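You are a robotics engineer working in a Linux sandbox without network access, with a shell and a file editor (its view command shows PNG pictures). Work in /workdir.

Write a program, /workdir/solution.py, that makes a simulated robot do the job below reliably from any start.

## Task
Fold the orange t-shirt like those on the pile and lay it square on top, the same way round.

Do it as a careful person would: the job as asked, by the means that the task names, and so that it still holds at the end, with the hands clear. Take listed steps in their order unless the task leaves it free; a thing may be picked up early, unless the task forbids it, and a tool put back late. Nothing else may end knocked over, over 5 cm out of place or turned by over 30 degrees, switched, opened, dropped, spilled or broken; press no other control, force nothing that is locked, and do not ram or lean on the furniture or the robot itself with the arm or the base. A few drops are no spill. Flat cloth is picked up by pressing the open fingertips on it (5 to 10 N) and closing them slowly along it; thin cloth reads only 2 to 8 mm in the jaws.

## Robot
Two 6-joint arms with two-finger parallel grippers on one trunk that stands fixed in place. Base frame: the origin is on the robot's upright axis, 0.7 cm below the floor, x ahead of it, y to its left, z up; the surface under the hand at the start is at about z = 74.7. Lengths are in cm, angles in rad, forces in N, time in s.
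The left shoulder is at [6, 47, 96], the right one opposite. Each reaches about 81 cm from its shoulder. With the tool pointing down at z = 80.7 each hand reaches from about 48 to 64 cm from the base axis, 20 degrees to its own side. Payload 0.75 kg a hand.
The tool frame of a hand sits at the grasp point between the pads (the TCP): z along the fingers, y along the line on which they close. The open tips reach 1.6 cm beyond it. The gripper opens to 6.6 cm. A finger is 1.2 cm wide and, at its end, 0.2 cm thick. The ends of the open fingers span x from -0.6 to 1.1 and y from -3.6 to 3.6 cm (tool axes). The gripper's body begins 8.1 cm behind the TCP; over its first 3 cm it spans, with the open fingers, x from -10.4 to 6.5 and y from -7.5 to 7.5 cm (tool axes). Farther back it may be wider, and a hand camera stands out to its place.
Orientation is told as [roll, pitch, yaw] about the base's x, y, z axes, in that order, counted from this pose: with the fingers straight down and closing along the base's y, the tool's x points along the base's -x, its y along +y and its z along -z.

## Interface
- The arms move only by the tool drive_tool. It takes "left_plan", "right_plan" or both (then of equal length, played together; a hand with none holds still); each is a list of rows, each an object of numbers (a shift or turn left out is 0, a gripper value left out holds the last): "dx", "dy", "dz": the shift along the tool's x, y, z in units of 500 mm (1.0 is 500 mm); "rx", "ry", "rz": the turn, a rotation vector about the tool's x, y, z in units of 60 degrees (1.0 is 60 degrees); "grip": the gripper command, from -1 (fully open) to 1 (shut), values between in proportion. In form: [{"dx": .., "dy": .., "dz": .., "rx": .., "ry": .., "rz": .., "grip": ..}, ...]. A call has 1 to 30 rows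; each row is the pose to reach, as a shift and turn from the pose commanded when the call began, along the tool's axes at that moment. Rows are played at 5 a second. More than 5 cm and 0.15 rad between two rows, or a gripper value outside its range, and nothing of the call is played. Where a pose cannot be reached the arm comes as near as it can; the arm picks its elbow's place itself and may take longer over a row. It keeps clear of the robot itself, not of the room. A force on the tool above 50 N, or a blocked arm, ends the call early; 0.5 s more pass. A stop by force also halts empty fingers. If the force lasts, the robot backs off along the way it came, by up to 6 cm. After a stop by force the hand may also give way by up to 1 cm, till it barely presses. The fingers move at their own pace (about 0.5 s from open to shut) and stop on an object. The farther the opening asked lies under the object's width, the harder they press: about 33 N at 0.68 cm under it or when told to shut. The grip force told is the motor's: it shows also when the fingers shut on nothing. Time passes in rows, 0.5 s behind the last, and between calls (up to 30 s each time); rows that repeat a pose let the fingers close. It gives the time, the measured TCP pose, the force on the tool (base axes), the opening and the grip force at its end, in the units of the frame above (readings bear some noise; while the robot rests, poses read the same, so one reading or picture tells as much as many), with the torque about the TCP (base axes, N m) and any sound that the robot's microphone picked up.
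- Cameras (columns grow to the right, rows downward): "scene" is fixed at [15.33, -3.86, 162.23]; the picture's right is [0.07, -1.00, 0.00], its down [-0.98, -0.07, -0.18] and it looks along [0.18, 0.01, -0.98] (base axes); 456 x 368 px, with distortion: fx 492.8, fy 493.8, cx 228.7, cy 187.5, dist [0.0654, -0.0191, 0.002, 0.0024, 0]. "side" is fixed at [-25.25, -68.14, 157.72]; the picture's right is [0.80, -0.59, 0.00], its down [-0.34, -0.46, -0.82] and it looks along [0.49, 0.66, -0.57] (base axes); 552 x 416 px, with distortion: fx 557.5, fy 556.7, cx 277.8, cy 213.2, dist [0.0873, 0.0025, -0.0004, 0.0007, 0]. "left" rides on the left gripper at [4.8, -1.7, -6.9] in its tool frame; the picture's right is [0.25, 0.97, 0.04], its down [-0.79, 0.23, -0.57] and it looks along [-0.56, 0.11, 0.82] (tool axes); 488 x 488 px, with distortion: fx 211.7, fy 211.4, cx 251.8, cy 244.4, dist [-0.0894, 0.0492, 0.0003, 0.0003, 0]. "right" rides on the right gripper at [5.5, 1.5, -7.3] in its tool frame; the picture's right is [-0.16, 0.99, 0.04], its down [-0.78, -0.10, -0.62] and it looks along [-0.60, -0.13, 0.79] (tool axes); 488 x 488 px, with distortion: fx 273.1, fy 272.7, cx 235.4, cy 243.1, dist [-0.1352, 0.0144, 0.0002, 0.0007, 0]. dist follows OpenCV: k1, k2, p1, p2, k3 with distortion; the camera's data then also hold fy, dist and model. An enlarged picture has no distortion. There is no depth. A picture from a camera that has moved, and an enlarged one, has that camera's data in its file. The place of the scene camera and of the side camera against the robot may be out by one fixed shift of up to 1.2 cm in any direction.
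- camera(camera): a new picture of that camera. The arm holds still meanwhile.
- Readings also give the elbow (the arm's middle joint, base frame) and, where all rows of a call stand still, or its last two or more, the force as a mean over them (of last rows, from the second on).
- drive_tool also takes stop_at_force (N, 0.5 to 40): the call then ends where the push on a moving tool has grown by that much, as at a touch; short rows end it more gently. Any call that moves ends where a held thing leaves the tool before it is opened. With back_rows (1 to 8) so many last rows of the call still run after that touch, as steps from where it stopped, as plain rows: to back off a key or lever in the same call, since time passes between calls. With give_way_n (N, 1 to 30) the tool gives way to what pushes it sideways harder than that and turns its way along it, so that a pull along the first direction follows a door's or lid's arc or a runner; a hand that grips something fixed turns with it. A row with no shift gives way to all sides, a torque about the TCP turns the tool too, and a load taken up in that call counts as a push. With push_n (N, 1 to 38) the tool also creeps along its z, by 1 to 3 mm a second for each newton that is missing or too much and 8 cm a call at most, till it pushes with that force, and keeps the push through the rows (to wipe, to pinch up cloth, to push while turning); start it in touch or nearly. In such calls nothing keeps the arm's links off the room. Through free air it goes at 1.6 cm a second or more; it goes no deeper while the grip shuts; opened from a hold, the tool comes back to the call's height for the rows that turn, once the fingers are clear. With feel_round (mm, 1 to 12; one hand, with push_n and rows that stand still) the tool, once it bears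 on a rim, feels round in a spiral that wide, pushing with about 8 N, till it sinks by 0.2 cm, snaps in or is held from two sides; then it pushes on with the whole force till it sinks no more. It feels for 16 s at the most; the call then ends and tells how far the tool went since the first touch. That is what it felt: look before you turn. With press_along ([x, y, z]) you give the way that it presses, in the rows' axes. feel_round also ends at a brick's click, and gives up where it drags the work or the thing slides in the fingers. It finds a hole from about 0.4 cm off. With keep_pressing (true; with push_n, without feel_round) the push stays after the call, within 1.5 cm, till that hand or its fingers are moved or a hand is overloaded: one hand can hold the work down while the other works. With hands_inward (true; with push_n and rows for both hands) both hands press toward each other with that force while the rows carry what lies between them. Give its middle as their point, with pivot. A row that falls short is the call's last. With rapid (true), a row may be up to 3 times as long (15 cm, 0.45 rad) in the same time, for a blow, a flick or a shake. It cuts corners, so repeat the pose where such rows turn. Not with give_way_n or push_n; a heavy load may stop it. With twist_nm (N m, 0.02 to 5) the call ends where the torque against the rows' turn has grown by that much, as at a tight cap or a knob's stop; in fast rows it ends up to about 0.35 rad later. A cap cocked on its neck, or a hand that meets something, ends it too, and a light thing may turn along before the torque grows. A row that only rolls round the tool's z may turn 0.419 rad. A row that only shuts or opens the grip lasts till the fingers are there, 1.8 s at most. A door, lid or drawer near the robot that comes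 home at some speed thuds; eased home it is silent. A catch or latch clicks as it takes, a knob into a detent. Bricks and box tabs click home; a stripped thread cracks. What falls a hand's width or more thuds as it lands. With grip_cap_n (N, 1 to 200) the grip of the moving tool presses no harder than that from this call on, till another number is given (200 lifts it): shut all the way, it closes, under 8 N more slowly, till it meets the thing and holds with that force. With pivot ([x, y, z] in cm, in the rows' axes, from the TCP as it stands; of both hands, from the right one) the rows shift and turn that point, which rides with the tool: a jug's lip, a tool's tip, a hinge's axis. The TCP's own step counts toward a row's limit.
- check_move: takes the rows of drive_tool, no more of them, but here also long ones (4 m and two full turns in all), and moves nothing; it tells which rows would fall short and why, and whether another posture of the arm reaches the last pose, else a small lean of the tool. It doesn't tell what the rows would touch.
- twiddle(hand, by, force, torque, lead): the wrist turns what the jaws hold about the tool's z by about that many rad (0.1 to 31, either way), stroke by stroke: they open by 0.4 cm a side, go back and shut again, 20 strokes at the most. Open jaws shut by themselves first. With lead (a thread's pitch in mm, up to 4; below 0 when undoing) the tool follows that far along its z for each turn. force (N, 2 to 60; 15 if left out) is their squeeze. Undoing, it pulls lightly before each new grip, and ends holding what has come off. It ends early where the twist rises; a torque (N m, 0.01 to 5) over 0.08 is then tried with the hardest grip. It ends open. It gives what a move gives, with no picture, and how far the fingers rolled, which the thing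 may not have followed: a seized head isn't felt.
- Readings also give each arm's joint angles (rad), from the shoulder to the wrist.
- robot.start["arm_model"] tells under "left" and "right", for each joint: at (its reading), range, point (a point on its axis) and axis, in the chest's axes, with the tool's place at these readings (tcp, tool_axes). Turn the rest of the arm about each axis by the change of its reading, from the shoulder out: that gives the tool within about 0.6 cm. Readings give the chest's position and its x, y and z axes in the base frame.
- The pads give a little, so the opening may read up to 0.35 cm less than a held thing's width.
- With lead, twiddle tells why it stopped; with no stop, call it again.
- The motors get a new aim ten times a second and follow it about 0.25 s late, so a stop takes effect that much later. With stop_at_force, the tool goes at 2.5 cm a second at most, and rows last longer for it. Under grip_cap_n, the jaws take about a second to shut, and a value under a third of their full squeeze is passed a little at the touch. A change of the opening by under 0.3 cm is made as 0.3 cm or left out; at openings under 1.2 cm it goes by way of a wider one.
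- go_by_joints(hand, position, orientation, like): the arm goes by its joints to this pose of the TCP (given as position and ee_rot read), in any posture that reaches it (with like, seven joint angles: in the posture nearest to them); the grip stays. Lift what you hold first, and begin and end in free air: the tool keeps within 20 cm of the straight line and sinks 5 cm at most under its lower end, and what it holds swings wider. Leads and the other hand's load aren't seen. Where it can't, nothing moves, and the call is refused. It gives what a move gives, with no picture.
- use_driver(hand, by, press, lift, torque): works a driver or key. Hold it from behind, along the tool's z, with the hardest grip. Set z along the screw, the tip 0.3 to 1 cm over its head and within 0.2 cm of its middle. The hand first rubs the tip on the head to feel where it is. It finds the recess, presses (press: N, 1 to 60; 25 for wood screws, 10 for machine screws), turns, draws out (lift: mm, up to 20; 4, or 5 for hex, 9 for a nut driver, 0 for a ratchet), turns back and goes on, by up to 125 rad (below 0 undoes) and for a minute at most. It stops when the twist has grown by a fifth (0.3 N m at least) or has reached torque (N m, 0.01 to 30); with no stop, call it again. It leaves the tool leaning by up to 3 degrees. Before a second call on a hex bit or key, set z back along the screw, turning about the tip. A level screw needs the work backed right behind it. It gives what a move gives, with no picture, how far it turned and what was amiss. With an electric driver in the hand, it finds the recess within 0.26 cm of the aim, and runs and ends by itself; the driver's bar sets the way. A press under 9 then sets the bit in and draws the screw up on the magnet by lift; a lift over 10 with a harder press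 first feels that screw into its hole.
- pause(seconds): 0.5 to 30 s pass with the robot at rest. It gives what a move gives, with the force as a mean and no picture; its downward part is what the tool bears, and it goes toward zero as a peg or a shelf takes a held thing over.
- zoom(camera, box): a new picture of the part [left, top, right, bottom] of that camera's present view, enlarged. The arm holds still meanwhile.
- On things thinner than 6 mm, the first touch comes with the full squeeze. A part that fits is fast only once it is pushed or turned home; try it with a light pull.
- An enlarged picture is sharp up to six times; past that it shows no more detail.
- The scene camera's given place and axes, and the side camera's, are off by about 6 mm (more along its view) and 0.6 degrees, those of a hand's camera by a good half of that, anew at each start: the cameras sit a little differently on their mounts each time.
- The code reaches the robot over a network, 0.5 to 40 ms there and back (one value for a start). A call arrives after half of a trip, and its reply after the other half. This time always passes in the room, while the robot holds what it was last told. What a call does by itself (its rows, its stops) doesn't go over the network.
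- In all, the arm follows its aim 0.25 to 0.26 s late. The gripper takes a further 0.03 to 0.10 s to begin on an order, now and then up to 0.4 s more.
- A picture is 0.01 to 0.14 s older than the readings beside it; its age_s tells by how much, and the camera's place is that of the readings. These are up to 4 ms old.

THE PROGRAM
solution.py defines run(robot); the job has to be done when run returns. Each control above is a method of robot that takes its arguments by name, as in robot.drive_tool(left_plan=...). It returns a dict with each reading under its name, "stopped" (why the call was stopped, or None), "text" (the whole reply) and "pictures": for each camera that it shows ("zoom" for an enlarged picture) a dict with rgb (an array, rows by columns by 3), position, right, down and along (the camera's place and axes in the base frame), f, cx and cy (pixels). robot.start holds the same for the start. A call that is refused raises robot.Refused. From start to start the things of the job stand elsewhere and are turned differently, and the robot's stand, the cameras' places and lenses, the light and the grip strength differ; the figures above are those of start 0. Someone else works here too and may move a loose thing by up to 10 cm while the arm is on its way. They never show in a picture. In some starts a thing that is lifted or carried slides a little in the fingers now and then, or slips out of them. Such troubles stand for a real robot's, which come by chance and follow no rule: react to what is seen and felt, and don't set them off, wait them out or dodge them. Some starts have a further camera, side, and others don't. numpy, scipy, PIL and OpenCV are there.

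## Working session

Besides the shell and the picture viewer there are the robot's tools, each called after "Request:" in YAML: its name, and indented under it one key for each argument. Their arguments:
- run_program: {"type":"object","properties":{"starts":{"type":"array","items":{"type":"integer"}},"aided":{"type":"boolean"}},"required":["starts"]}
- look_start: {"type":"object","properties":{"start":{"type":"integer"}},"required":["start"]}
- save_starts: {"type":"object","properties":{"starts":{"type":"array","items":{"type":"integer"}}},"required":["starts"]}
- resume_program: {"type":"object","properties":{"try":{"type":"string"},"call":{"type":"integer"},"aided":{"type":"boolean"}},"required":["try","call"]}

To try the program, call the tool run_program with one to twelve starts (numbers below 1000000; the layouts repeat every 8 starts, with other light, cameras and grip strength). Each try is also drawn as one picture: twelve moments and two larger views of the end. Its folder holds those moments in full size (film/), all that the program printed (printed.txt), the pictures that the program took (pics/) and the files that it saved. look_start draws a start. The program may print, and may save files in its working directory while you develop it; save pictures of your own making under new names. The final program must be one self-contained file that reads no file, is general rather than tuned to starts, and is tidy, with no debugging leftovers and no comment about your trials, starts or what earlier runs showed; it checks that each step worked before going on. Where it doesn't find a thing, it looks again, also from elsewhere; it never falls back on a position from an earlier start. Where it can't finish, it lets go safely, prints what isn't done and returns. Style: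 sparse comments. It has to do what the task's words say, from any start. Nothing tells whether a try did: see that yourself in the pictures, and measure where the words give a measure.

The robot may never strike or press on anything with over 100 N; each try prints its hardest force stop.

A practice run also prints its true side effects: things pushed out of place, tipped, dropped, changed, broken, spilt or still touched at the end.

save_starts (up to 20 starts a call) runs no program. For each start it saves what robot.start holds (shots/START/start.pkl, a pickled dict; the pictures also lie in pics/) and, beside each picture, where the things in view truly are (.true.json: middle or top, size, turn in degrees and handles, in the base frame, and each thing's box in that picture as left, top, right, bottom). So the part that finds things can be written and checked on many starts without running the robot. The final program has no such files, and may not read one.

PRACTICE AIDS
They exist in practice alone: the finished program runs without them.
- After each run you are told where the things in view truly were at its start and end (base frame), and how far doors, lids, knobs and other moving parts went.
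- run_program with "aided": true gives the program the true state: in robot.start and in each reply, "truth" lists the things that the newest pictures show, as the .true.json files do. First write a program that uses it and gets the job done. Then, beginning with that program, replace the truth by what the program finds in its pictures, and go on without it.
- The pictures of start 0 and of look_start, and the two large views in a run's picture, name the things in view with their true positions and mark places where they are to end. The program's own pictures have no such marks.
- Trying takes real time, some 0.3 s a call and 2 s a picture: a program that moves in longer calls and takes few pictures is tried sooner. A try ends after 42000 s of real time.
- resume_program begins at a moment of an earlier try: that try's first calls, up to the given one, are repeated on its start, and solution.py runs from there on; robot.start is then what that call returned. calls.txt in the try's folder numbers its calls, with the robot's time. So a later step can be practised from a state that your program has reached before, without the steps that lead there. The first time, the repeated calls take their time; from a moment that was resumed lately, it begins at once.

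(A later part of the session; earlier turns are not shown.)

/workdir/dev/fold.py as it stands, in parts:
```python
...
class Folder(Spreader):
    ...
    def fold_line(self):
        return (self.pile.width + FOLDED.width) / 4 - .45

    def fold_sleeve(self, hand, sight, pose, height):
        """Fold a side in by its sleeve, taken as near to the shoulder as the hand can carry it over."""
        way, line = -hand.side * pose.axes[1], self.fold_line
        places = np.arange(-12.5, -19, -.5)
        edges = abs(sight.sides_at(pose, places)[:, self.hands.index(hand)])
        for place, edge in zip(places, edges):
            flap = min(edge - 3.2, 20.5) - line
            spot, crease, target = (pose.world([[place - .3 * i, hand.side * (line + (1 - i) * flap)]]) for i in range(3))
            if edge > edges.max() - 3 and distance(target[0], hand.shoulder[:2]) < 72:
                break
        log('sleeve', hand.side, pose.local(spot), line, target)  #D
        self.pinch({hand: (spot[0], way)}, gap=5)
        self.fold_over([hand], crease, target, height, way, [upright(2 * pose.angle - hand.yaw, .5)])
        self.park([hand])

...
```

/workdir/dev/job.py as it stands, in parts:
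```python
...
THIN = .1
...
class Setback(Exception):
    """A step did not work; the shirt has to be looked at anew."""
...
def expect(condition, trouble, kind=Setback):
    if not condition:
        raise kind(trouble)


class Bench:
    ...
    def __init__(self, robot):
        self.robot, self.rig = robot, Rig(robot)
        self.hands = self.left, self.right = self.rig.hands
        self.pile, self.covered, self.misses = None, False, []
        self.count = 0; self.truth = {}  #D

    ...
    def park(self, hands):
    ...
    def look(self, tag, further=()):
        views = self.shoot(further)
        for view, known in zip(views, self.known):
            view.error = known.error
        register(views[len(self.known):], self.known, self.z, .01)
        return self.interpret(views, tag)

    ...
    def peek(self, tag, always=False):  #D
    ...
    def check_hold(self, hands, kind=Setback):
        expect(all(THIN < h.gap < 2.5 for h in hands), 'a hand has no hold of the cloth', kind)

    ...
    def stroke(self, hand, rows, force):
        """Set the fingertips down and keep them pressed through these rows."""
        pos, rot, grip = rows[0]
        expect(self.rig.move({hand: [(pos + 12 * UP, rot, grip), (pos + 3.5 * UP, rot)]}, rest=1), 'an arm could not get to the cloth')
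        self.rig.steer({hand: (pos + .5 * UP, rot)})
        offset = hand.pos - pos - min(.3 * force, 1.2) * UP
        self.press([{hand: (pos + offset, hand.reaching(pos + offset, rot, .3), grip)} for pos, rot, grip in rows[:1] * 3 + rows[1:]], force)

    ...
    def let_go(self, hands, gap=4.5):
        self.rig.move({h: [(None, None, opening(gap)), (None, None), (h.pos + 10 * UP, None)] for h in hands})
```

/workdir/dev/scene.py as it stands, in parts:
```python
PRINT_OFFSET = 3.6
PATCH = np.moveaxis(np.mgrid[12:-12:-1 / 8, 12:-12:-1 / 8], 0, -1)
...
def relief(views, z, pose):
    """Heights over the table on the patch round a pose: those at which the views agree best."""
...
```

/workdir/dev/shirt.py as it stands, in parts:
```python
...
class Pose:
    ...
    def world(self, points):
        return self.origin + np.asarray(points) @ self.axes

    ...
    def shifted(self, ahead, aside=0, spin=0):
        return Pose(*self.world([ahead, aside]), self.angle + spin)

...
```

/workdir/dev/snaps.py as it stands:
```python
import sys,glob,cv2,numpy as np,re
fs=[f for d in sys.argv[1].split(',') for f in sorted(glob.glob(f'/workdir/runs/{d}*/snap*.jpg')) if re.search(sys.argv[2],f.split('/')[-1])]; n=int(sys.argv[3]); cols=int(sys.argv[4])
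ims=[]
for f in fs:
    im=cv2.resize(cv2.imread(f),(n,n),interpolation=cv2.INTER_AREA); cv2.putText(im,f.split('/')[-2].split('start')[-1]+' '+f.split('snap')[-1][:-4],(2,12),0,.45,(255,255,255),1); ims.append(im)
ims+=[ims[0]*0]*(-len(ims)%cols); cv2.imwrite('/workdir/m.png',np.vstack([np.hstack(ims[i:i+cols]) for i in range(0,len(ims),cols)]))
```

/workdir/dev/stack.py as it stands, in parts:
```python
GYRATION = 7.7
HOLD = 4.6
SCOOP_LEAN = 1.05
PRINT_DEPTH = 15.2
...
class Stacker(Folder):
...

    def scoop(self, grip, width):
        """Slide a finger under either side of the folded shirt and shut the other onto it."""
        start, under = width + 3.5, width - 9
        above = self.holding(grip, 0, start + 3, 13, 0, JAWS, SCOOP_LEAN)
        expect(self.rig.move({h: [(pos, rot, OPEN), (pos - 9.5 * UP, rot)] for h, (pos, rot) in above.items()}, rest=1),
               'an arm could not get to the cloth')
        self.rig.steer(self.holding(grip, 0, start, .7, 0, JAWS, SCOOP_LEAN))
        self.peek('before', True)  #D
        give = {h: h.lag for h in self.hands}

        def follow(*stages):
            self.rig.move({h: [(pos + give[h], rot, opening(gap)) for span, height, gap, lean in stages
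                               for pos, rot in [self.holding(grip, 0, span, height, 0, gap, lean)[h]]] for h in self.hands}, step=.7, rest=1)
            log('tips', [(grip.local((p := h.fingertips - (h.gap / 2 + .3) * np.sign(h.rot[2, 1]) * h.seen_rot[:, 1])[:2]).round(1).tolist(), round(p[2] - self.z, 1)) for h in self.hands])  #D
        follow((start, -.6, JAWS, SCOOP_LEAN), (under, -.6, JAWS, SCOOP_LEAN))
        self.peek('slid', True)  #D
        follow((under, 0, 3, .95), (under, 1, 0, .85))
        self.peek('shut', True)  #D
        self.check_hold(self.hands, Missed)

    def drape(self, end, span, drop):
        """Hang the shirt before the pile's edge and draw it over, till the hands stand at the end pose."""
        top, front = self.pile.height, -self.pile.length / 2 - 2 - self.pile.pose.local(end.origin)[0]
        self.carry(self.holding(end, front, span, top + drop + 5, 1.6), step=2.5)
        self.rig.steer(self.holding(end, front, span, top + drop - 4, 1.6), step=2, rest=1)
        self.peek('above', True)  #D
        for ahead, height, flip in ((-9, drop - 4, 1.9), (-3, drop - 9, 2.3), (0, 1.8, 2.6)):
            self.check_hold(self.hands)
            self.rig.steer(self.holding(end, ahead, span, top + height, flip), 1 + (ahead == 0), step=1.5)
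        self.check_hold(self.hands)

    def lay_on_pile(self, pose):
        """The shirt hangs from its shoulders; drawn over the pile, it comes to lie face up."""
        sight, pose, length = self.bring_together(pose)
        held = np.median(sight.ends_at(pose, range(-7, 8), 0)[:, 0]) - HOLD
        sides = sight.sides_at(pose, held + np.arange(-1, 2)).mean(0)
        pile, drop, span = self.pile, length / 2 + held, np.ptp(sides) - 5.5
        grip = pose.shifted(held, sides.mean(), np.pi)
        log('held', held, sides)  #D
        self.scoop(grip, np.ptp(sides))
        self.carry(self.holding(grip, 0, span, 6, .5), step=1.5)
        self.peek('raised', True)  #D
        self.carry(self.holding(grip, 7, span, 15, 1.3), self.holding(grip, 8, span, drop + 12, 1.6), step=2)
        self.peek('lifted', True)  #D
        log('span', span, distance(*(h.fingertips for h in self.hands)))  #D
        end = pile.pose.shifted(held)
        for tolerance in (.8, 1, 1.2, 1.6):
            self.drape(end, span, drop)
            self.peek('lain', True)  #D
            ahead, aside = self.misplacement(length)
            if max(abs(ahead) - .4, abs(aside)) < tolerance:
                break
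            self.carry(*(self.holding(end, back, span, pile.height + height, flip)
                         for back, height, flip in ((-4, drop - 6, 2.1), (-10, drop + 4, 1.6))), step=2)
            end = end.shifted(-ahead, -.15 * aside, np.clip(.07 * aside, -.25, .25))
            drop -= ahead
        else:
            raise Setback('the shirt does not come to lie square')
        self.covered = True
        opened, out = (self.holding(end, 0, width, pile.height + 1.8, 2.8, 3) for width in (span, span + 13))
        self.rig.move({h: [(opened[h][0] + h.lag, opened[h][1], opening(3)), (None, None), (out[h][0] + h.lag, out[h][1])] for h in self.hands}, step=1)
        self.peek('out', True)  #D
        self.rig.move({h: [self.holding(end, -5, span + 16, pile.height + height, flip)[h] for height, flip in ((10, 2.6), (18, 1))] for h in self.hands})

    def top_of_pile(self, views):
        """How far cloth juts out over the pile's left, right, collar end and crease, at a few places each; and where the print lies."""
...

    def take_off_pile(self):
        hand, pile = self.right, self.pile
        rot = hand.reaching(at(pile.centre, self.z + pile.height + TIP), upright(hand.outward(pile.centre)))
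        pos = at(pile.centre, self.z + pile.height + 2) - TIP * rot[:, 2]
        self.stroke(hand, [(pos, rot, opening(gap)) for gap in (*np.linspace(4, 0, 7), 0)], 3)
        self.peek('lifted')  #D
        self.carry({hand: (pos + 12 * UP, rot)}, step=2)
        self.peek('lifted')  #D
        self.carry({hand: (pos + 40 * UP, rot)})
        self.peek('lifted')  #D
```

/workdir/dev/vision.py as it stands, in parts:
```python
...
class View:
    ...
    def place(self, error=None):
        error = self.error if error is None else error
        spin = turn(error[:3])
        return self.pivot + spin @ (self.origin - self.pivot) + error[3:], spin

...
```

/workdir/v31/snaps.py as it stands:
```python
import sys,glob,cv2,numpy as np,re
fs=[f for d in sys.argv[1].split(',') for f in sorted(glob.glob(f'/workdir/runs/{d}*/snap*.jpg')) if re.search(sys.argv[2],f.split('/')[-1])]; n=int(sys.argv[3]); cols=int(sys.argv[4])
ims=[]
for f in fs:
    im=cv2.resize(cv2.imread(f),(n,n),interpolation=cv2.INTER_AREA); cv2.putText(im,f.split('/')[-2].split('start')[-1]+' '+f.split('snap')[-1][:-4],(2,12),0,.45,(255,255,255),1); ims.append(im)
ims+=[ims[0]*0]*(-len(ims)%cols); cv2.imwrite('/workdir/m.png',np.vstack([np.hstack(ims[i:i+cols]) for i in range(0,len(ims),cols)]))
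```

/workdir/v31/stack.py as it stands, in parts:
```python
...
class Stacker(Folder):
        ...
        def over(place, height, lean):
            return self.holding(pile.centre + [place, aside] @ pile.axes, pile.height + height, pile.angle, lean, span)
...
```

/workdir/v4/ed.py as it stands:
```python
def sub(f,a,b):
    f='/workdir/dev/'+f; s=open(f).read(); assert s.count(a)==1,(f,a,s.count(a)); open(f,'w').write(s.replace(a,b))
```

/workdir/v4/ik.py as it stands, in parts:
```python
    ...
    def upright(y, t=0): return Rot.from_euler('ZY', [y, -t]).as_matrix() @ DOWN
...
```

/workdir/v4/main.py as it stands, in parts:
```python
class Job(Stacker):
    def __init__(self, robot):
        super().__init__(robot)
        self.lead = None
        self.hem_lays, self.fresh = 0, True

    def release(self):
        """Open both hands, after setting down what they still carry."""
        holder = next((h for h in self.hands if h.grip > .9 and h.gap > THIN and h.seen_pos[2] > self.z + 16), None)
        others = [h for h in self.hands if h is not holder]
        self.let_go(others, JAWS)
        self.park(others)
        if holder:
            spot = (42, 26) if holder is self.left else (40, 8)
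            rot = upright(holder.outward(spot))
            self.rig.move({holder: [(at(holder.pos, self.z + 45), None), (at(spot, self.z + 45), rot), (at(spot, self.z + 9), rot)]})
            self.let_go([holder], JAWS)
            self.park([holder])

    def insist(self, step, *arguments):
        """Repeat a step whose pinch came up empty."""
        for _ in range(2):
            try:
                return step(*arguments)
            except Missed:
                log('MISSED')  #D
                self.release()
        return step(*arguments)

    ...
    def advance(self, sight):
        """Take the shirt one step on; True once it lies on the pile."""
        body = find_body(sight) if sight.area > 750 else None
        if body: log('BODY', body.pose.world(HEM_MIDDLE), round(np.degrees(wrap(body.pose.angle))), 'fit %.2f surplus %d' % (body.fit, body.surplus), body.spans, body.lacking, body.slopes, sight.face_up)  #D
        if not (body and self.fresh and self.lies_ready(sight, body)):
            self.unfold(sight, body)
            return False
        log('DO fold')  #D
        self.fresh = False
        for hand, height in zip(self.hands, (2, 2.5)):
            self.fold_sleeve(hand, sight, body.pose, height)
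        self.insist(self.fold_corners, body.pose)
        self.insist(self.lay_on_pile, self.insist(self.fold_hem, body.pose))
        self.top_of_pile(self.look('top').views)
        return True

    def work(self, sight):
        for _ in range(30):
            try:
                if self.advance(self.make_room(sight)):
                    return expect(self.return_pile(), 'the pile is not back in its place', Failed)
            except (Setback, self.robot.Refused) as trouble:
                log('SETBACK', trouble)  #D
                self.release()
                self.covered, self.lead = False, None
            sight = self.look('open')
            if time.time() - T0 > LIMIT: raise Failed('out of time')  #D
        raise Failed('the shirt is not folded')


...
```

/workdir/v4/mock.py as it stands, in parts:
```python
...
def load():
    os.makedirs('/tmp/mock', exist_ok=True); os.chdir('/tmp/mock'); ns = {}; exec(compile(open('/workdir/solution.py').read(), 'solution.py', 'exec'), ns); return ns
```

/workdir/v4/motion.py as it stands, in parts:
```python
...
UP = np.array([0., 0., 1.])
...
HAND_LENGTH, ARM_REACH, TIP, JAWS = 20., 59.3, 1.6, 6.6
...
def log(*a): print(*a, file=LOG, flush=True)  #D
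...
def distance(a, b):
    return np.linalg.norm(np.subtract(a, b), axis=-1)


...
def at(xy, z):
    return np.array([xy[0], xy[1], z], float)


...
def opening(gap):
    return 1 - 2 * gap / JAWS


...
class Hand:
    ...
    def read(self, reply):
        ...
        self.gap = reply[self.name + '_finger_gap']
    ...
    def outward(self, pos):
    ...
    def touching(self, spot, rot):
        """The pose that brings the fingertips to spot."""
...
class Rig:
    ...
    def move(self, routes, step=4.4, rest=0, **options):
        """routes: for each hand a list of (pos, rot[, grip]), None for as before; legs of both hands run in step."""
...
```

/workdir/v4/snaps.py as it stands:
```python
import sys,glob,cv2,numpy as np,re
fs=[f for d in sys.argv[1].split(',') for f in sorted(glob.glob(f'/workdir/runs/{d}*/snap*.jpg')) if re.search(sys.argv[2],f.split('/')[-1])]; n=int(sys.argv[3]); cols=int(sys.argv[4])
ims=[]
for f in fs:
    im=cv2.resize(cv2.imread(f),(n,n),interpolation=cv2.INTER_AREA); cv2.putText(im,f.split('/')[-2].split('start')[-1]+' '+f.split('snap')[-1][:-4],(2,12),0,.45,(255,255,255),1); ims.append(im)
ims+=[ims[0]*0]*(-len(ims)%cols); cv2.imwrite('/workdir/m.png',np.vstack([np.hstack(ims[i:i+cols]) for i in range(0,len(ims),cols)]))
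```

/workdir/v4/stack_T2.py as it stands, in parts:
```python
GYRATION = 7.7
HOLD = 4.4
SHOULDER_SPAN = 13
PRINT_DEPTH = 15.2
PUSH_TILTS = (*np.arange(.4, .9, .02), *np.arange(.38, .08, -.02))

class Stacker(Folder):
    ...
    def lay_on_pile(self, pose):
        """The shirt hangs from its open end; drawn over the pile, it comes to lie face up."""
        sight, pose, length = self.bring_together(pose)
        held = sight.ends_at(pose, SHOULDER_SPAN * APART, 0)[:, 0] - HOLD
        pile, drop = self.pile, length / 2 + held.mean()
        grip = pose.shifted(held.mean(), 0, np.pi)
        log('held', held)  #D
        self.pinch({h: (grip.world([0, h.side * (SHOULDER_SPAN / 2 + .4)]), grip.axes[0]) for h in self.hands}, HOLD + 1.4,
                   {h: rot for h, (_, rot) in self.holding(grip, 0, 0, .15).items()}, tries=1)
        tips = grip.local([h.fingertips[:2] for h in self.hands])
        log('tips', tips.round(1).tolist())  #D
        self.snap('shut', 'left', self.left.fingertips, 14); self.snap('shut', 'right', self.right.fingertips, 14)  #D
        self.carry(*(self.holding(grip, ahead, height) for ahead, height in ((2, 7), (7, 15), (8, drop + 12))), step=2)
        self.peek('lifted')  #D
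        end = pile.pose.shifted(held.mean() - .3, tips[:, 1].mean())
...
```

```bash
cd /workdir/dev; mkdir -p ../v5; cp *.py ../v5/; grep -n "tips\|held\|span \|overhang\| true\|packet\|slabs" /workdir/runs/047*/log.txt | cut -c1-330; grep -n -A12 "^held" /workdir/runs/047*/log.txt | cut -c1-200 | head -60
```

```text
15: slabs [[47.0, -44.6], [46.4, -44.6], [47.1, -45.1]]
59: slabs [[47.0, -44.6], [46.4, -44.6], [47.1, -45.1]]
102: slabs [[47.0, -44.6], [46.4, -44.6], [47.1, -45.1]]
121: slabs [[47.0, -44.6], [46.4, -44.6], [47.1, -45.1]]
122:drawn 12.266487338498614 true 13.011533345459332 seen -12.749999999999998
149:LOOK 5 packet area 420 [[58.4, 3.5, 74.7], [59.5, 8.3, 74.6], [47.4, 7.3, 75.9], [52.7, 0.6, 75.3]] [59.7, 3.9, 74.2] 0.25 real 537
150: slabs [[47.0, -44.6], [46.4, -44.6], [47.1, -45.1]]
151:packet [48.46  2.16] 6.233504623243081 size 23.2 18.8 fill 0.96 [[11.5, 12.1, 11.3, 11.1, 10.9, 11.1, 11.9, 12.0], [-11.3, -11.2, -11.2, -11.2, -11.2, -11.2, -11.2, -11.3]] [[9.4, 9.7, 9.6, 9.5, 9.3, 9.1, 9.2, 9.3], [-9.6, -9.6, -9.4, -9.5, -9.4, -9.1, -9.3, -9.4]] ([[36.1, 10.0, 75.5], [38.4, -8.6, 75.1], [60.8, -4.5, 76.2]
170:LOOK 6 packet area 470 [[51.6, 12.0, 74.4], [56.3, 10.1, 74.6], [57.2, 22.4, 75.6], [49.8, 17.9, 75.3]] [51.9, 10.4, 74.2] 0.25 real 649
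171: slabs [[40.2, -15.1], [40.7, -15.8], [41.7, -15.3]]
172:packet [52.76 22.06] -92.62946702408254 size 24.2 20.0 fill 0.97 [[12.2, 12.5, 12.0, 11.9, 12.1, 12.3, 12.9, 11.8], [-11.6, -11.7, -11.7, -11.7, -11.6, -11.8, -11.8, -11.8]] [[10.5, 10.4, 10.1, 10.1, 9.9, 9.9, 9.7, 9.5], [-10.2, -10.1, -10.1, -10.2, -10.1, -9.8, -9.7, -9.9]] ([[42.9, 33.6, 75.5], [43.7, 10.9, 76.5], [60.8, 1
186:LOOK 7 packet area 444 [[29.5, 23.6, 74.3], [28.1, 18.7, 74.5], [40.2, 18.6, 75.5], [35.4, 25.5, 75.4]] [27.8, 22.9, 74.2] 0.25 real 730
187: slabs [[40.2, -15.1], [40.7, -15.8], [41.7, -15.3]]
188:packet [39.9  23.79] -178.56248981757358 size 24.3 18.8 fill 0.97 [[11.8, 13.0, 12.4, 12.1, 12.1, 12.1, 12.5, 12.3], [-11.6, -11.8, -11.9, -11.7, -11.7, -12.0, -11.7, -11.8]] [[9.7, 9.7, 9.6, 9.6, 9.3, 9.3, 9.1, 8.8], [-9.8, -9.6, -9.5, -9.5, -9.4, -9.1, -8.9, -9.2]] ([[27.9, 31.1, 76.5], [28.2, 14.6, 75.2], [51.1, 14.7, 75.
189:held 7.400000000000002 [ 8.87 -9.23]
201:tips [([1.5, 6.3], np.float64(-0.2)), ([1.4, -5.2], np.float64(-0.3))]
207:tips [([0.2, 4.7], np.float64(0.5)), ([0.5, -5.2], np.float64(-0.3))]
221:span 12.600000000000001 10.238230339664115
243: slabs [[40.3, -15.1], [40.7, -15.8], [41.7, -15.3]]
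244:overhang [[0.2, 0.7, 0.7, 0.9], [-0.6, -0.4, -0.4, -0.4], [4.4, 3.2, 5.2, 4.7], [1.1, 1.6, 1.5, 1.2]] lime [[-0.3, 0.5]]
268: slabs [[40.3, -15.1], [40.7, -15.8], [41.7, -15.3]]
269:overhang [[0.6, 0.8, 0.9, -2.1], [-0.5, -0.3, -0.2, -2.1], [1.8, -0.2, 2.2, 1.1], [1.1, 1.6, 1.5, 1.0]] lime [[-3.2, 0.0]]
287: slabs [[40.3, -15.1], [40.7, -15.8], [41.7, -15.3]]
288: true [[-11.0, 10.1], [-10.5, -8.6], [11.8, -7.2], [11.4, 10.0]] pile [[-9.8, 9.2], [-8.8, -9.7], [9.5, -9.5], [11.4, 8.8]] neck [10.73 -0.5 ] thick 3.7
289:overhang [[0.6, 0.8, 1.2, 0.9], [-0.6, -0.5, -0.5, -0.6], [1.6, 0.8, 0.8, 0.8], [0.0, -2.0, -1.5, -1.6]] lime [[-3.1, 0.4], [-3.4, -0.4], [-3.3, 1.0], [-3.3, 0.9]]
189:held 7.400000000000002 [ 8.87 -9.23]
190-  l t438.3 (3s) cmd [31.8 35.7 81.4] err [-0.5 -0.2 -0.1] F [-1.9 -1.8  3.6] gap 6.58 
191-  r t438.3 (3s) cmd [32.4 11.9 81.4] err [ 0.  -0.9 -1.3] F [-3.4 -7.5  4.4] gap 6.61 
192-  l t439.0 (0s) cmd [32.3 34.4 78.7] err [-0.4  0.2 -0.1] F [-2.9 -0.1  3. ] gap 6.58 
193-  r t439.0 (0s) cmd [32.3 14.3 79.9] err [-0.3 -0.7 -1.2] F [-4.6 -7.4  3.6] gap 6.61 
194-  l t439.7 (0s) cmd [32.3 34.  78.8] err [-0.3  0.2 -0.3] F [-0.8  0.6  1.2] gap 6.58 
195-  r t439.7 (0s) cmd [32.7 14.1 79.8] err [-0.6 -0.4 -1.4] F [-5.4 -7.6  4. ] gap 6.61 
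196- snap before [[29.5, 23.6, 74.3], [28.1, 18.7, 74.5], [40.2, 18.6, 75.5], [35.4, 25.5, 75.4]] [27.8, 22.9, 74.2] [6.58, 6.61]
197- snap before [[29.5, 23.6, 74.3], [28.1, 18.7, 74.5], [40.2, 18.6, 75.5], [35.4, 25.5, 75.4]] [27.8, 22.9, 74.2] [6.58, 6.61]
198- snap before [[29.5, 23.6, 74.3], [28.1, 18.7, 74.5], [40.2, 18.6, 75.5], [35.4, 25.5, 75.4]] [27.8, 22.9, 74.2] [6.58, 6.61]
199-  l t442.9 (14s) cmd [32.3 27.7 77.6] err [1.2 2.  0.1] F [-5.3 23.6 18.5] gap 6.50 
200-  r t442.9 (14s) cmd [32.8 20.  78.7] err [ 0.9 -0.9 -1.1] F [ -4.6 -12.7   7.5] gap 6.58 
201-tips [([1.5, 6.3], np.float64(-0.2)), ([1.4, -5.2], np.float64(-0.3))]
```

```bash
cd /workdir/dev; python3 snaps.py 047 "before|slid|shut|raised|lifted|lain|out|end" 250 6; ls /workdir/runs/047*/ | head -80 | tr '\n' ' '
```

```text
calls.txt film film.png log.txt look01_survey.jpg look01_survey.pkl look02_half.jpg look02_half.pkl look03_strip.jpg look03_strip.pkl look04_drawn.jpg look04_drawn.pkl look05_packet.jpg look05_packet.pkl look06_packet.jpg look06_packet.pkl look07_packet.jpg look07_packet.pkl look29_lain.jpg look29_lain.pkl look36_lain.jpg look36_lain.pkl look40_top.jpg look40_top.pkl pics printed.txt snap08_before.jpg snap09_before.jpg snap10_before.jpg snap11_slid.jpg snap12_slid.jpg snap13_slid.jpg snap14_shut.jpg snap15_shut.jpg snap16_shut.jpg snap17_raised.jpg snap18_raised.jpg snap19_raised.jpg snap20_lifted.jpg snap21_lifted.jpg snap22_lifted.jpg snap23_above.jpg snap24_above.jpg snap25_above.jpg snap26_lain.jpg snap27_lain.jpg snap28_lain.jpg snap30_above.jpg snap31_above.jpg snap32_above.jpg snap33_lain.jpg snap34_lain.jpg snap35_lain.jpg snap37_out.jpg snap38_out.jpg snap39_out.jpg snap41_end.jpg snap42_end.jpg solution.py track.pkl 
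```

View /workdir/m.png

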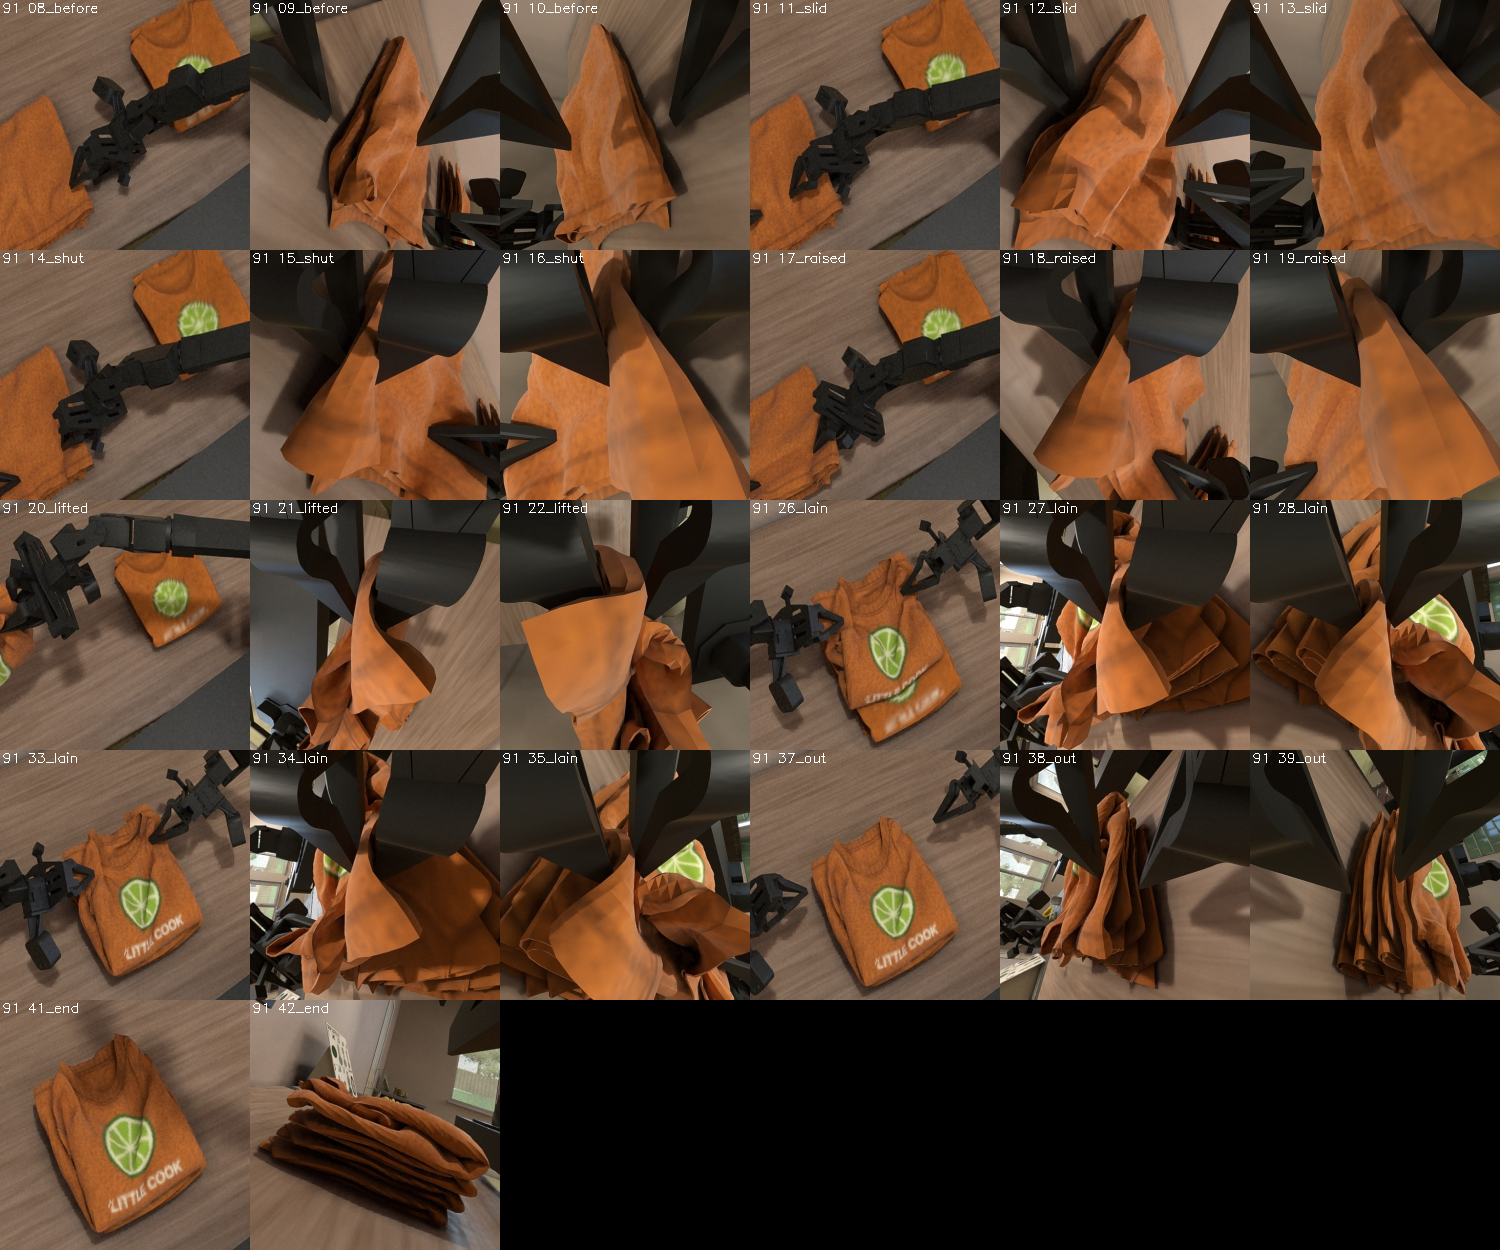

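```bash
cd /workdir/dev; cat > /tmp/e.py <<'EOF'
from ed import sub
sub('stack.py','HOLD = 4.6\n','HOLD = 4.4\nSCOOP_DEPTH, SCOOP_BITE = 4.5, 2.9\nif VAR % 2: SCOOP_DEPTH, SCOOP_BITE = 4, 2.3  #D\n')
sub('stack.py','''    def scoop(self, grip, width):
        """Slide a finger under either side of the folded shirt and shut the other onto it."""
        start, under = width + 3.5, width - 9
''','''    def scoop(self, grip, width):
        """Slide a finger under either side of the folded shirt, and draw its lowest layer out again while the jaws shut."""
        start, under, span = width + 3.5, width - 2 * SCOOP_DEPTH, width - 2 * SCOOP_BITE
''')
sub('stack.py','''        follow((under, 0, 3, .95), (under, 1, 0, .85))
        self.peek('shut', True)  #D
        self.check_hold(self.hands, Missed)
''','''        follow((span, 0, 3, .95), (span, 1, 0, .85))
        self.peek('shut', True)  #D
        expect(all(h.gap > .45 for h in self.hands), 'a hand has not got all layers', Missed)
        return span - .2
''')
sub('stack.py','''        self.peek('before', True)  #D
''','')
sub('stack.py','''        self.peek('above', True)  #D
''','')
sub('stack.py','''        self.peek('raised', True)  #D
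''','')
sub('stack.py','''        pile, drop, span = self.pile, length / 2 + held, np.ptp(sides) - 5.5
''','''        pile, drop = self.pile, length / 2 + held
        self.bare = pile.pose, relief(sight.views, self.z, pile.pose)
''')
sub('stack.py','''        self.scoop(grip, np.ptp(sides))
''','''        span = self.scoop(grip, np.ptp(sides))
''')
sub('stack.py','''        end = pile.pose.shifted(held)
''','''        self.covered = True
        end = pile.pose.shifted(held - 1.8)
''')
sub('stack.py','''            raise Setback('the shirt does not come to lie square')
        self.covered = True
''','''            raise Setback('the shirt does not come to lie square')
''')
s=open('stack.py').read()
s=s[:s.index('    def take_off_pile')]+'''    def load_on_pile(self, views):
        """How thick cloth lies on the pile, and how far inside the pile's edges each point of the patch is."""
        pose, heights = self.bare
        return relief(views, self.z, pose) - heights, np.min([self.pile.length, self.pile.width] - 2 * abs(PATCH), axis=-1) / 2

    def check_top(self):
        views = self.look('top').views
        (over, lime), (thickness, inside) = self.top_of_pile(views), self.load_on_pile(views)
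        thin, thick = np.percentile(thickness[inside > 2.8], [3, 99])
        log('CHECK', over.max(), lime, thin, thick)  #D
        expect(over.max() < 3.2, 'the shirt sticks out from the pile')
        expect(lime is not None and distance(lime, [-PRINT_OFFSET, 0]) < 3, 'the print does not lie as on the pile')
        expect(.5 < thin and thick < 6.8, 'the shirt does not lie evenly')

    def clear_pile(self):
        """Lift a badly laid shirt off the pile again, by its thickest place."""
        hand = self.right
        for _ in range(4):
            thickness, inside = self.load_on_pile(self.look('clear').views)
            log('load', np.percentile(thickness[inside > 2], [50, 90, 97]))  #D
            if np.percentile(thickness[inside > 2], 90) < .8:
                break
            best = np.unravel_index(np.argmax(ndimage.gaussian_filter(thickness * (inside > 2), 16)), inside.shape)
            spot = at(self.bare[0].world(PATCH[best]), self.z + self.pile.height + min(.6 * thickness[best], 2.5))
            pos, rot = hand.touching(spot, upright(hand.outward(spot)))
            self.stroke(hand, [(pos, rot, opening(gap)) for gap in (*np.linspace(4, 0, 7), 0)], 3)
            if THIN < hand.gap < 1.2:
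                self.rig.move({hand: [(pos + 14 * UP, rot)]}, step=2)
                self.peek('lifted')  #D
            self.release()
        self.covered = False
'''
open('stack.py','w').write(s)
s=open('main.py').read()
a,b=s.index('    def release'),s.index('    def insist')
open('main.py','w').write(s[:a]+s[b:])
open('job.py','a').write('''
    def release(self):
        """Open both hands, after setting down what they still carry, away from the pile."""
        holder = next((h for h in self.hands if h.grip > .9 and h.gap > THIN and h.seen_pos[2] > self.z + (5 if self.covered else 16)), None)
        others = [h for h in self.hands if h is not holder]
        self.let_go(others, JAWS)
        self.park(others)
        if holder:
            spot = (42, 26) if holder is self.left else (38, 11)
            rot = upright(holder.outward(spot))
            self.rig.move({holder: [(at(holder.pos, self.z + 45), None), (None, holder.unrolled()),
                                    (at(spot, self.z + 45), rot), (at(spot, self.z + 9), rot)]})
            self.let_go([holder], JAWS)
            self.park([holder])
''')
sub('job.py','''        self.pile, self.covered, self.misses = None, False, []''','''        self.pile, self.covered, self.misses = None, False, []''')
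sub('main.py','''        self.top_of_pile(self.look('top').views)
''','''        self.check_top()
''')
sub('main.py','''                self.covered, self.lead = False, None
''','''                self.lead = None
                if self.covered:
                    self.clear_pile()
''')
sub('fold.py','/ 4 - .45','/ 4 - .35')
sub('fold.py','place - .3 * i','place')
EOF
PYTHONPATH=. python3 /tmp/e.py; cat ik.py; python3 - <<'EOF'
import pickle,numpy as np
np.set_printoptions(precision=2,suppress=True,linewidth=200)
import glob
T=pickle.load(open(glob.glob('/workdir/runs/047*/track.pkl')[0],'rb'))
for t in T[-78:-8]:
    R=t[1][-1][1]
    print(t[0][0],t[3].round(0),np.array(t[2]),'yaw %.2f'%(np.arctan2(R[1,1],R[0,1])-np.pi/2),t[5])
EOF
```

```text
import numpy as np
from scipy.spatial.transform import Rotation as Rot
DOWN = np.diag([-1., 1., -1.]); M0 = Rot.from_euler('y', np.pi / 2).as_matrix().T @ DOWN
LIM = np.array([[-3.054, 3.054], [-1.815, 1.2217], [.035, 3.107], [-3.054, 3.054], [-1.833, 2.199], [-3.054, 3.054]])
def ik(hand, p, R, prev=None):
    w = p - 20 * R[:, 2] - [6, 47 if hand == 'left' else -47, 96]; d = min(np.linalg.norm(w), 60.55); j1 = np.arctan2(w[1], w[0])
    e = np.arcsin(w[2] / np.linalg.norm(w)); a = np.arccos((30.6**2 + d * d - 900) / (2 * 30.6 * d)); b = np.arccos((900 + d * d - 30.6**2) / (60 * d))
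    j2 = 1.375 - e - a; pitch = b - e; j3 = pitch + np.pi / 2 - j2
    q = Rot.from_matrix(Rot.from_euler('ZY', [j1, pitch]).as_matrix().T @ R @ M0.T).as_euler('XYX')
    if prev is not None:
        c = [prev[3:] + (k - prev[3:] + np.pi) % (2 * np.pi) - np.pi for k in (q, np.array([q[0] + np.pi, -q[1], q[2] + np.pi]))]
        q = min(c, key=lambda k: abs(k - prev[3:]).sum())
    return np.array([j1, j2, j3, *q])
if __name__ == '__main__':
    import pickle
    T = pickle.load(open('/workdir/runs/009_start21/track.pkl', 'rb'))
    print(np.abs([ik(t[0], t[3], t[4], np.delete(t[2], 2)) - np.delete(t[2], 2) for t in T]).max(0))
    def upright(y, t=0): return Rot.from_euler('ZY', [y, -t]).as_matrix() @ DOWN
    for (x, y), a in list(zip([(49.4,-36.4),(48.4,-26.4),(41.8,-33.2),(47,-44.6),(38.6,-38),(53.8,-19.7),(50.9,-34.5),(42.7,-45.1)], [24,-36,41,-83,48,-2,18,33])) + [((45, -35), a) for a in (70, 90, 135, 180, -135)]:
        a = np.radians(a); out = []
        for flip in (1, -1):
            for t in (0, .3, .6, .8):
                R = upright(a, t) @ Rot.from_euler('z', -flip * np.pi / 2).as_matrix(); q = ik('right', np.array([x - 17 * np.cos(a), y - 17 * np.sin(a), 84]), R); out.append('%4.1f/%4.1f' % (q[4], q[5]))
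            out.append('|')
        print(round(np.degrees(a)), *out)
l [ 31.  45. 111.] [ 0.08 -0.35  0.    1.75 -0.    1.75  0.07] yaw -0.00 [ 4.  -0.4  2.5]
r [ 30. -45. 112.] [ 0.09 -0.34  0.    1.73 -0.    1.78  0.08] yaw 0.00 [2.7 1.7 1. ]
l [ 34.  21. 118.] [0.72 0.21 0.   0.87 0.02 2.07 0.73] yaw -0.00 [-5.   6.1 -6.5]
r [ 34. -21. 118.] [0.73 0.2  0.   0.89 0.03 2.06 0.75] yaw 0.00 [-6.9 -6.  -8.8]
l [ 38.  20. 119.] [ 0.75  0.31  0.    0.68 -0.11  2.06  0.7 ] yaw 0.00 [-6.2  7.  -7.3]
r [ 38. -20. 119.] [ 0.75  0.29  0.    0.72 -0.11  2.05  0.7 ] yaw 0.00 [-6.5 -6.4 -7.9]
l [ 41.  19. 119.] [ 0.77  0.31  0.    0.72 -0.25  1.89  0.68] yaw 0.00 [ 4.6 -3.5  5.9]
r [ 41. -19. 120.] [ 0.77  0.3   0.    0.72 -0.24  1.88  0.68] yaw 0.00 [2.1 1.6 4.4]
l [54. 15. 80.] [ 0.59  1.03  0.    0.74 -0.    1.4   0.01] yaw -0.58 [-4.7  2.9  2.1]
l [55. 15. 78.] [ 0.58  1.1   0.    0.69 -0.    1.39 -0.  ] yaw -0.58 [-11.4   6.8   0.5]
l [33. 21. 76.] [ 0.76  0.48  0.    2.   -0.01  0.65 -1.45] yaw -2.22 [ 2.3 -2.9  4.2]
l [33. 22. 87.] [ 0.76  0.23  0.    1.94 -0.    1.01 -1.45] yaw -2.22 [ 0.5  0.4 -3.7]
l [ 30.  45. 110.] [ 0.08 -0.37  0.    1.8   0.    1.74  0.07] yaw -0.00 [-0.3 -0.6 -3.9]
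r [ 30. -45. 112.] [ 0.1  -0.36  0.    1.75 -0.    1.76  0.09] yaw 0.00 [5.5 1.1 3.6]
l [ 34.  21. 118.] [0.74 0.21 0.   0.86 0.02 2.08 0.75] yaw -0.00 [-5.1  6.  -7.3]
r [ 34. -22. 118.] [0.73 0.18 0.   0.91 0.03 2.06 0.74] yaw 0.00 [-5.7 -6.4 -7.5]
l [ 38.  20. 119.] [ 0.75  0.3   0.    0.7  -0.11  2.06  0.7 ] yaw 0.00 [-5.6  6.4 -5.7]
r [ 37. -20. 119.] [ 0.75  0.28  0.    0.72 -0.11  2.05  0.7 ] yaw 0.00 [-6.7 -6.8 -8.3]
l [ 41.  19. 120.] [ 0.77  0.32  0.    0.69 -0.25  1.9   0.68] yaw 0.00 [-3.   3.3 -2.1]
r [ 41. -19. 119.] [ 0.77  0.29  0.    0.75 -0.24  1.87  0.68] yaw 0.00 [2.7 2.6 5.6]
l [31. 35. 81.] [-0.22  0.45  0.    2.44  1.23  1.11 -1.28] yaw 0.03 [-1.9 -1.8  3.6]
r [32. 11. 80.] [ 0.99  0.87  0.    1.44  1.75  0.52 -0.53] yaw 0.03 [-3.4 -7.5  4.4]
l [32. 35. 79.] [-0.19  0.56  0.    2.41  1.31  1.08 -1.37] yaw 0.03 [-2.9 -0.1  3. ]
r [32. 14. 79.] [ 1.02  0.96  0.    1.31  1.7   0.49 -0.46] yaw 0.03 [-4.6 -7.4  3.6]
l [32. 34. 78.] [-0.17  0.57  0.    2.41  1.33  1.08 -1.38] yaw 0.03 [-0.8  0.6  1.2]
r [32. 14. 78.] [ 1.02  0.97  0.    1.29  1.69  0.49 -0.45] yaw 0.03 [-5.4 -7.6  4. ]
l [33. 30. 78.] [ 0.    0.6   0.    2.41  1.59  1.04 -1.42] yaw 0.03 [-5.3 23.6 18.5]
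r [34. 19. 78.] [ 1.05  1.18  0.    0.88  1.32  0.47 -0.01] yaw 0.03 [ -4.6 -12.7   7.5]
l [32. 29. 76.] [ 0.11  0.54  0.    2.42  1.52  0.84 -1.3 ] yaw 0.03 [ 2.6 -0.7  0. ]
r [33. 18. 75.] [1.07 1.19 0.   0.82 0.82 0.53 0.46] yaw 0.03 [ 0.2 -0.9  0.2]
l [31. 30. 81.] [ 0.01  0.45  0.    2.45  1.39  1.03 -0.78] yaw 0.82 [  2.  -14.7  -6.2]
r [31. 17. 80.] [1.07 1.01 0.   1.13 1.4  0.47 0.36] yaw -0.77 [ 5.3 20.  -3.3]
l [ 39.  30. 105.] [-0.   -0.02  0.    1.94  1.02  1.42  1.32] yaw -4.67 [-0.6 -7.8 -5. ]
r [ 38.  18. 103.] [0.96 0.87 0.   0.67 0.87 0.78 2.09] yaw -1.56 [-0.7  7.6 -3.8]
l [ 26.  -8. 104.] [1.06 0.31 0.   1.53 0.94 0.62 1.99] yaw 1.54 [-2.9 -4.7 -1. ]
r [ 26. -21. 104.] [ 0.41 -0.39  0.    2.33  1.13  1.03  1.49] yaw -1.63 [ 4.3 15.4 -0.3]
l [27. -8. 96.] [1.04 0.42 0.   1.65 1.27 0.54 1.58] yaw 1.54 [ -0.6 -13.6   2.2]
r [ 27. -22.  96.] [ 0.35 -0.21  0.    2.51  1.33  0.96  1.05] yaw -1.63 [ 0.6 15.9  2.4]
l [28. -7. 96.] [1.02 0.43 0.   1.65 1.29 0.56 1.55] yaw 1.54 [ -1.2 -13.6   1.3]
r [ 27. -22.  95.] [ 0.35 -0.18  0.    2.51  1.34  0.96  1.02] yaw -1.63 [ 0.9 12.4  2.6]
l [38. -8. 95.] [0.84 0.67 0.   1.25 1.09 0.78 2.  ] yaw -4.58 [-6.2 -4.3 -0.1]
r [ 37. -23.  95.] [0.23 0.12 0.   2.16 1.23 1.05 1.37] yaw -1.80 [-5.5  9.6 -0.7]
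l [45. -8. 91.] [0.76 0.9  0.   0.96 1.05 0.87 2.42] yaw -4.31 [-9.1 -1.  -0.1]
r [ 44. -23.  91.] [0.2  0.38 0.   1.92 1.22 1.07 1.72] yaw -2.07 [-6.1  6.2  0. ]
l [47. -8. 82.] [0.73 1.14 0.   0.76 1.09 0.87 2.65] yaw -4.03 [-8.8 -0.7  2.6]
r [ 47. -23.  82.] [0.18 0.66 0.   1.81 1.3  1.05 1.83] yaw -2.35 [-5.6  7.5  6.2]
l [48. -9. 82.] [0.73 1.16 0.   0.74 1.09 0.88 2.65] yaw -4.03 [-10.8   0.    3.3]
r [ 47. -23.  82.] [0.17 0.66 0.   1.8  1.29 1.06 1.84] yaw -2.35 [-5.9  9.2  3. ]
l [ 37.  -8. 101.] [0.87 0.56 0.   1.2  0.93 0.81 1.96] yaw 1.54 [  5.8 -11.7  -0.8]
r [ 37. -23. 103.] [ 0.25 -0.05  0.    2.06  1.11  1.12  1.39] yaw -1.63 [ 6.   6.  -0.9]
l [ 27.  -8. 100.] [1.07 0.37 0.   1.56 0.99 0.52 1.96] yaw -4.69 [  4.6 -11.3  -0.4]
r [ 27. -23. 101.] [ 0.32 -0.31  0.    2.38  1.14  1.07  1.33] yaw -1.58 [ 5.7  4.9 -0.5]
l [27. -8. 94.] [1.07 0.44 0.   1.68 1.35 0.44 1.55] yaw -4.69 [ 0.4 -6.5  1.1]
r [ 27. -23.  93.] [ 0.32 -0.12  0.    2.52  1.35  0.97  0.92] yaw -1.58 [0.6 7.2 3. ]
l [27. -8. 93.] [1.07 0.47 0.   1.68 1.42 0.44 1.48] yaw -4.69 [-0.9 -6.7  1.9]
r [ 27. -23.  93.] [ 0.31 -0.09  0.    2.53  1.36  0.97  0.88] yaw -1.58 [0.4 9.  3.1]
l [35. -8. 92.] [0.93 0.6  0.   1.45 1.23 0.59 1.89] yaw -4.53 [-4.9 -0.7  0.8]
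r [ 35. -23.  92.] [0.23 0.12 0.   2.26 1.27 1.04 1.23] yaw -1.75 [-6.   6.1 -0.1]
l [42. -8. 88.] [0.82 0.82 0.   1.2  1.18 0.7  2.29] yaw -4.26 [-7.4  0.8  0.6]
r [ 42. -23.  88.] [0.2  0.41 0.   2.01 1.26 1.06 1.59] yaw -2.02 [-5.7  6.3  1.8]
l [44. -9. 82.] [0.78 1.01 0.   1.04 1.22 0.72 2.51] yaw -3.98 [-6.3 -1.   2.8]
r [ 44. -23.  82.] [0.18 0.62 0.   1.88 1.28 1.06 1.8 ] yaw -2.30 [-6.9  6.2  2.7]
l [44. -9. 82.] [0.78 1.01 0.   1.04 1.22 0.72 2.52] yaw -3.98 [-7.4 -1.3  1.5]
r [ 45. -23.  82.] [0.18 0.63 0.   1.87 1.28 1.06 1.8 ] yaw -2.30 [-4.3  7.   3.3]
l [46. -1. 82.] [0.65 0.88 0.   1.31 1.31 0.76 2.53] yaw -3.72 [ 7.1 -6.5 -3.7]
r [ 46. -31.  82.] [-0.01  0.61  0.    1.89  1.18  1.14  1.99] yaw -2.56 [ 5.   0.6 -3.5]
l [40. -0. 96.] [0.73 0.47 0.   1.56 1.16 0.76 1.  ] yaw 1.24 [-0.7 -0.9 -2.8]
r [ 40. -31.  97.] [-0.03  0.13  0.    2.06  1.06  1.3   0.49] yaw -1.23 [ 0.   1.3 -2.9]
l [ 30.  45. 112.] [ 0.09 -0.35  0.    1.74 -0.    1.78  0.08] yaw 0.00 [ 1.6 -1.4  0.2]
r [ 30. -45. 111.] [ 0.1  -0.36  0.    1.76 -0.    1.77  0.09] yaw -0.00 [-0.6  0.6 -4. ]
```

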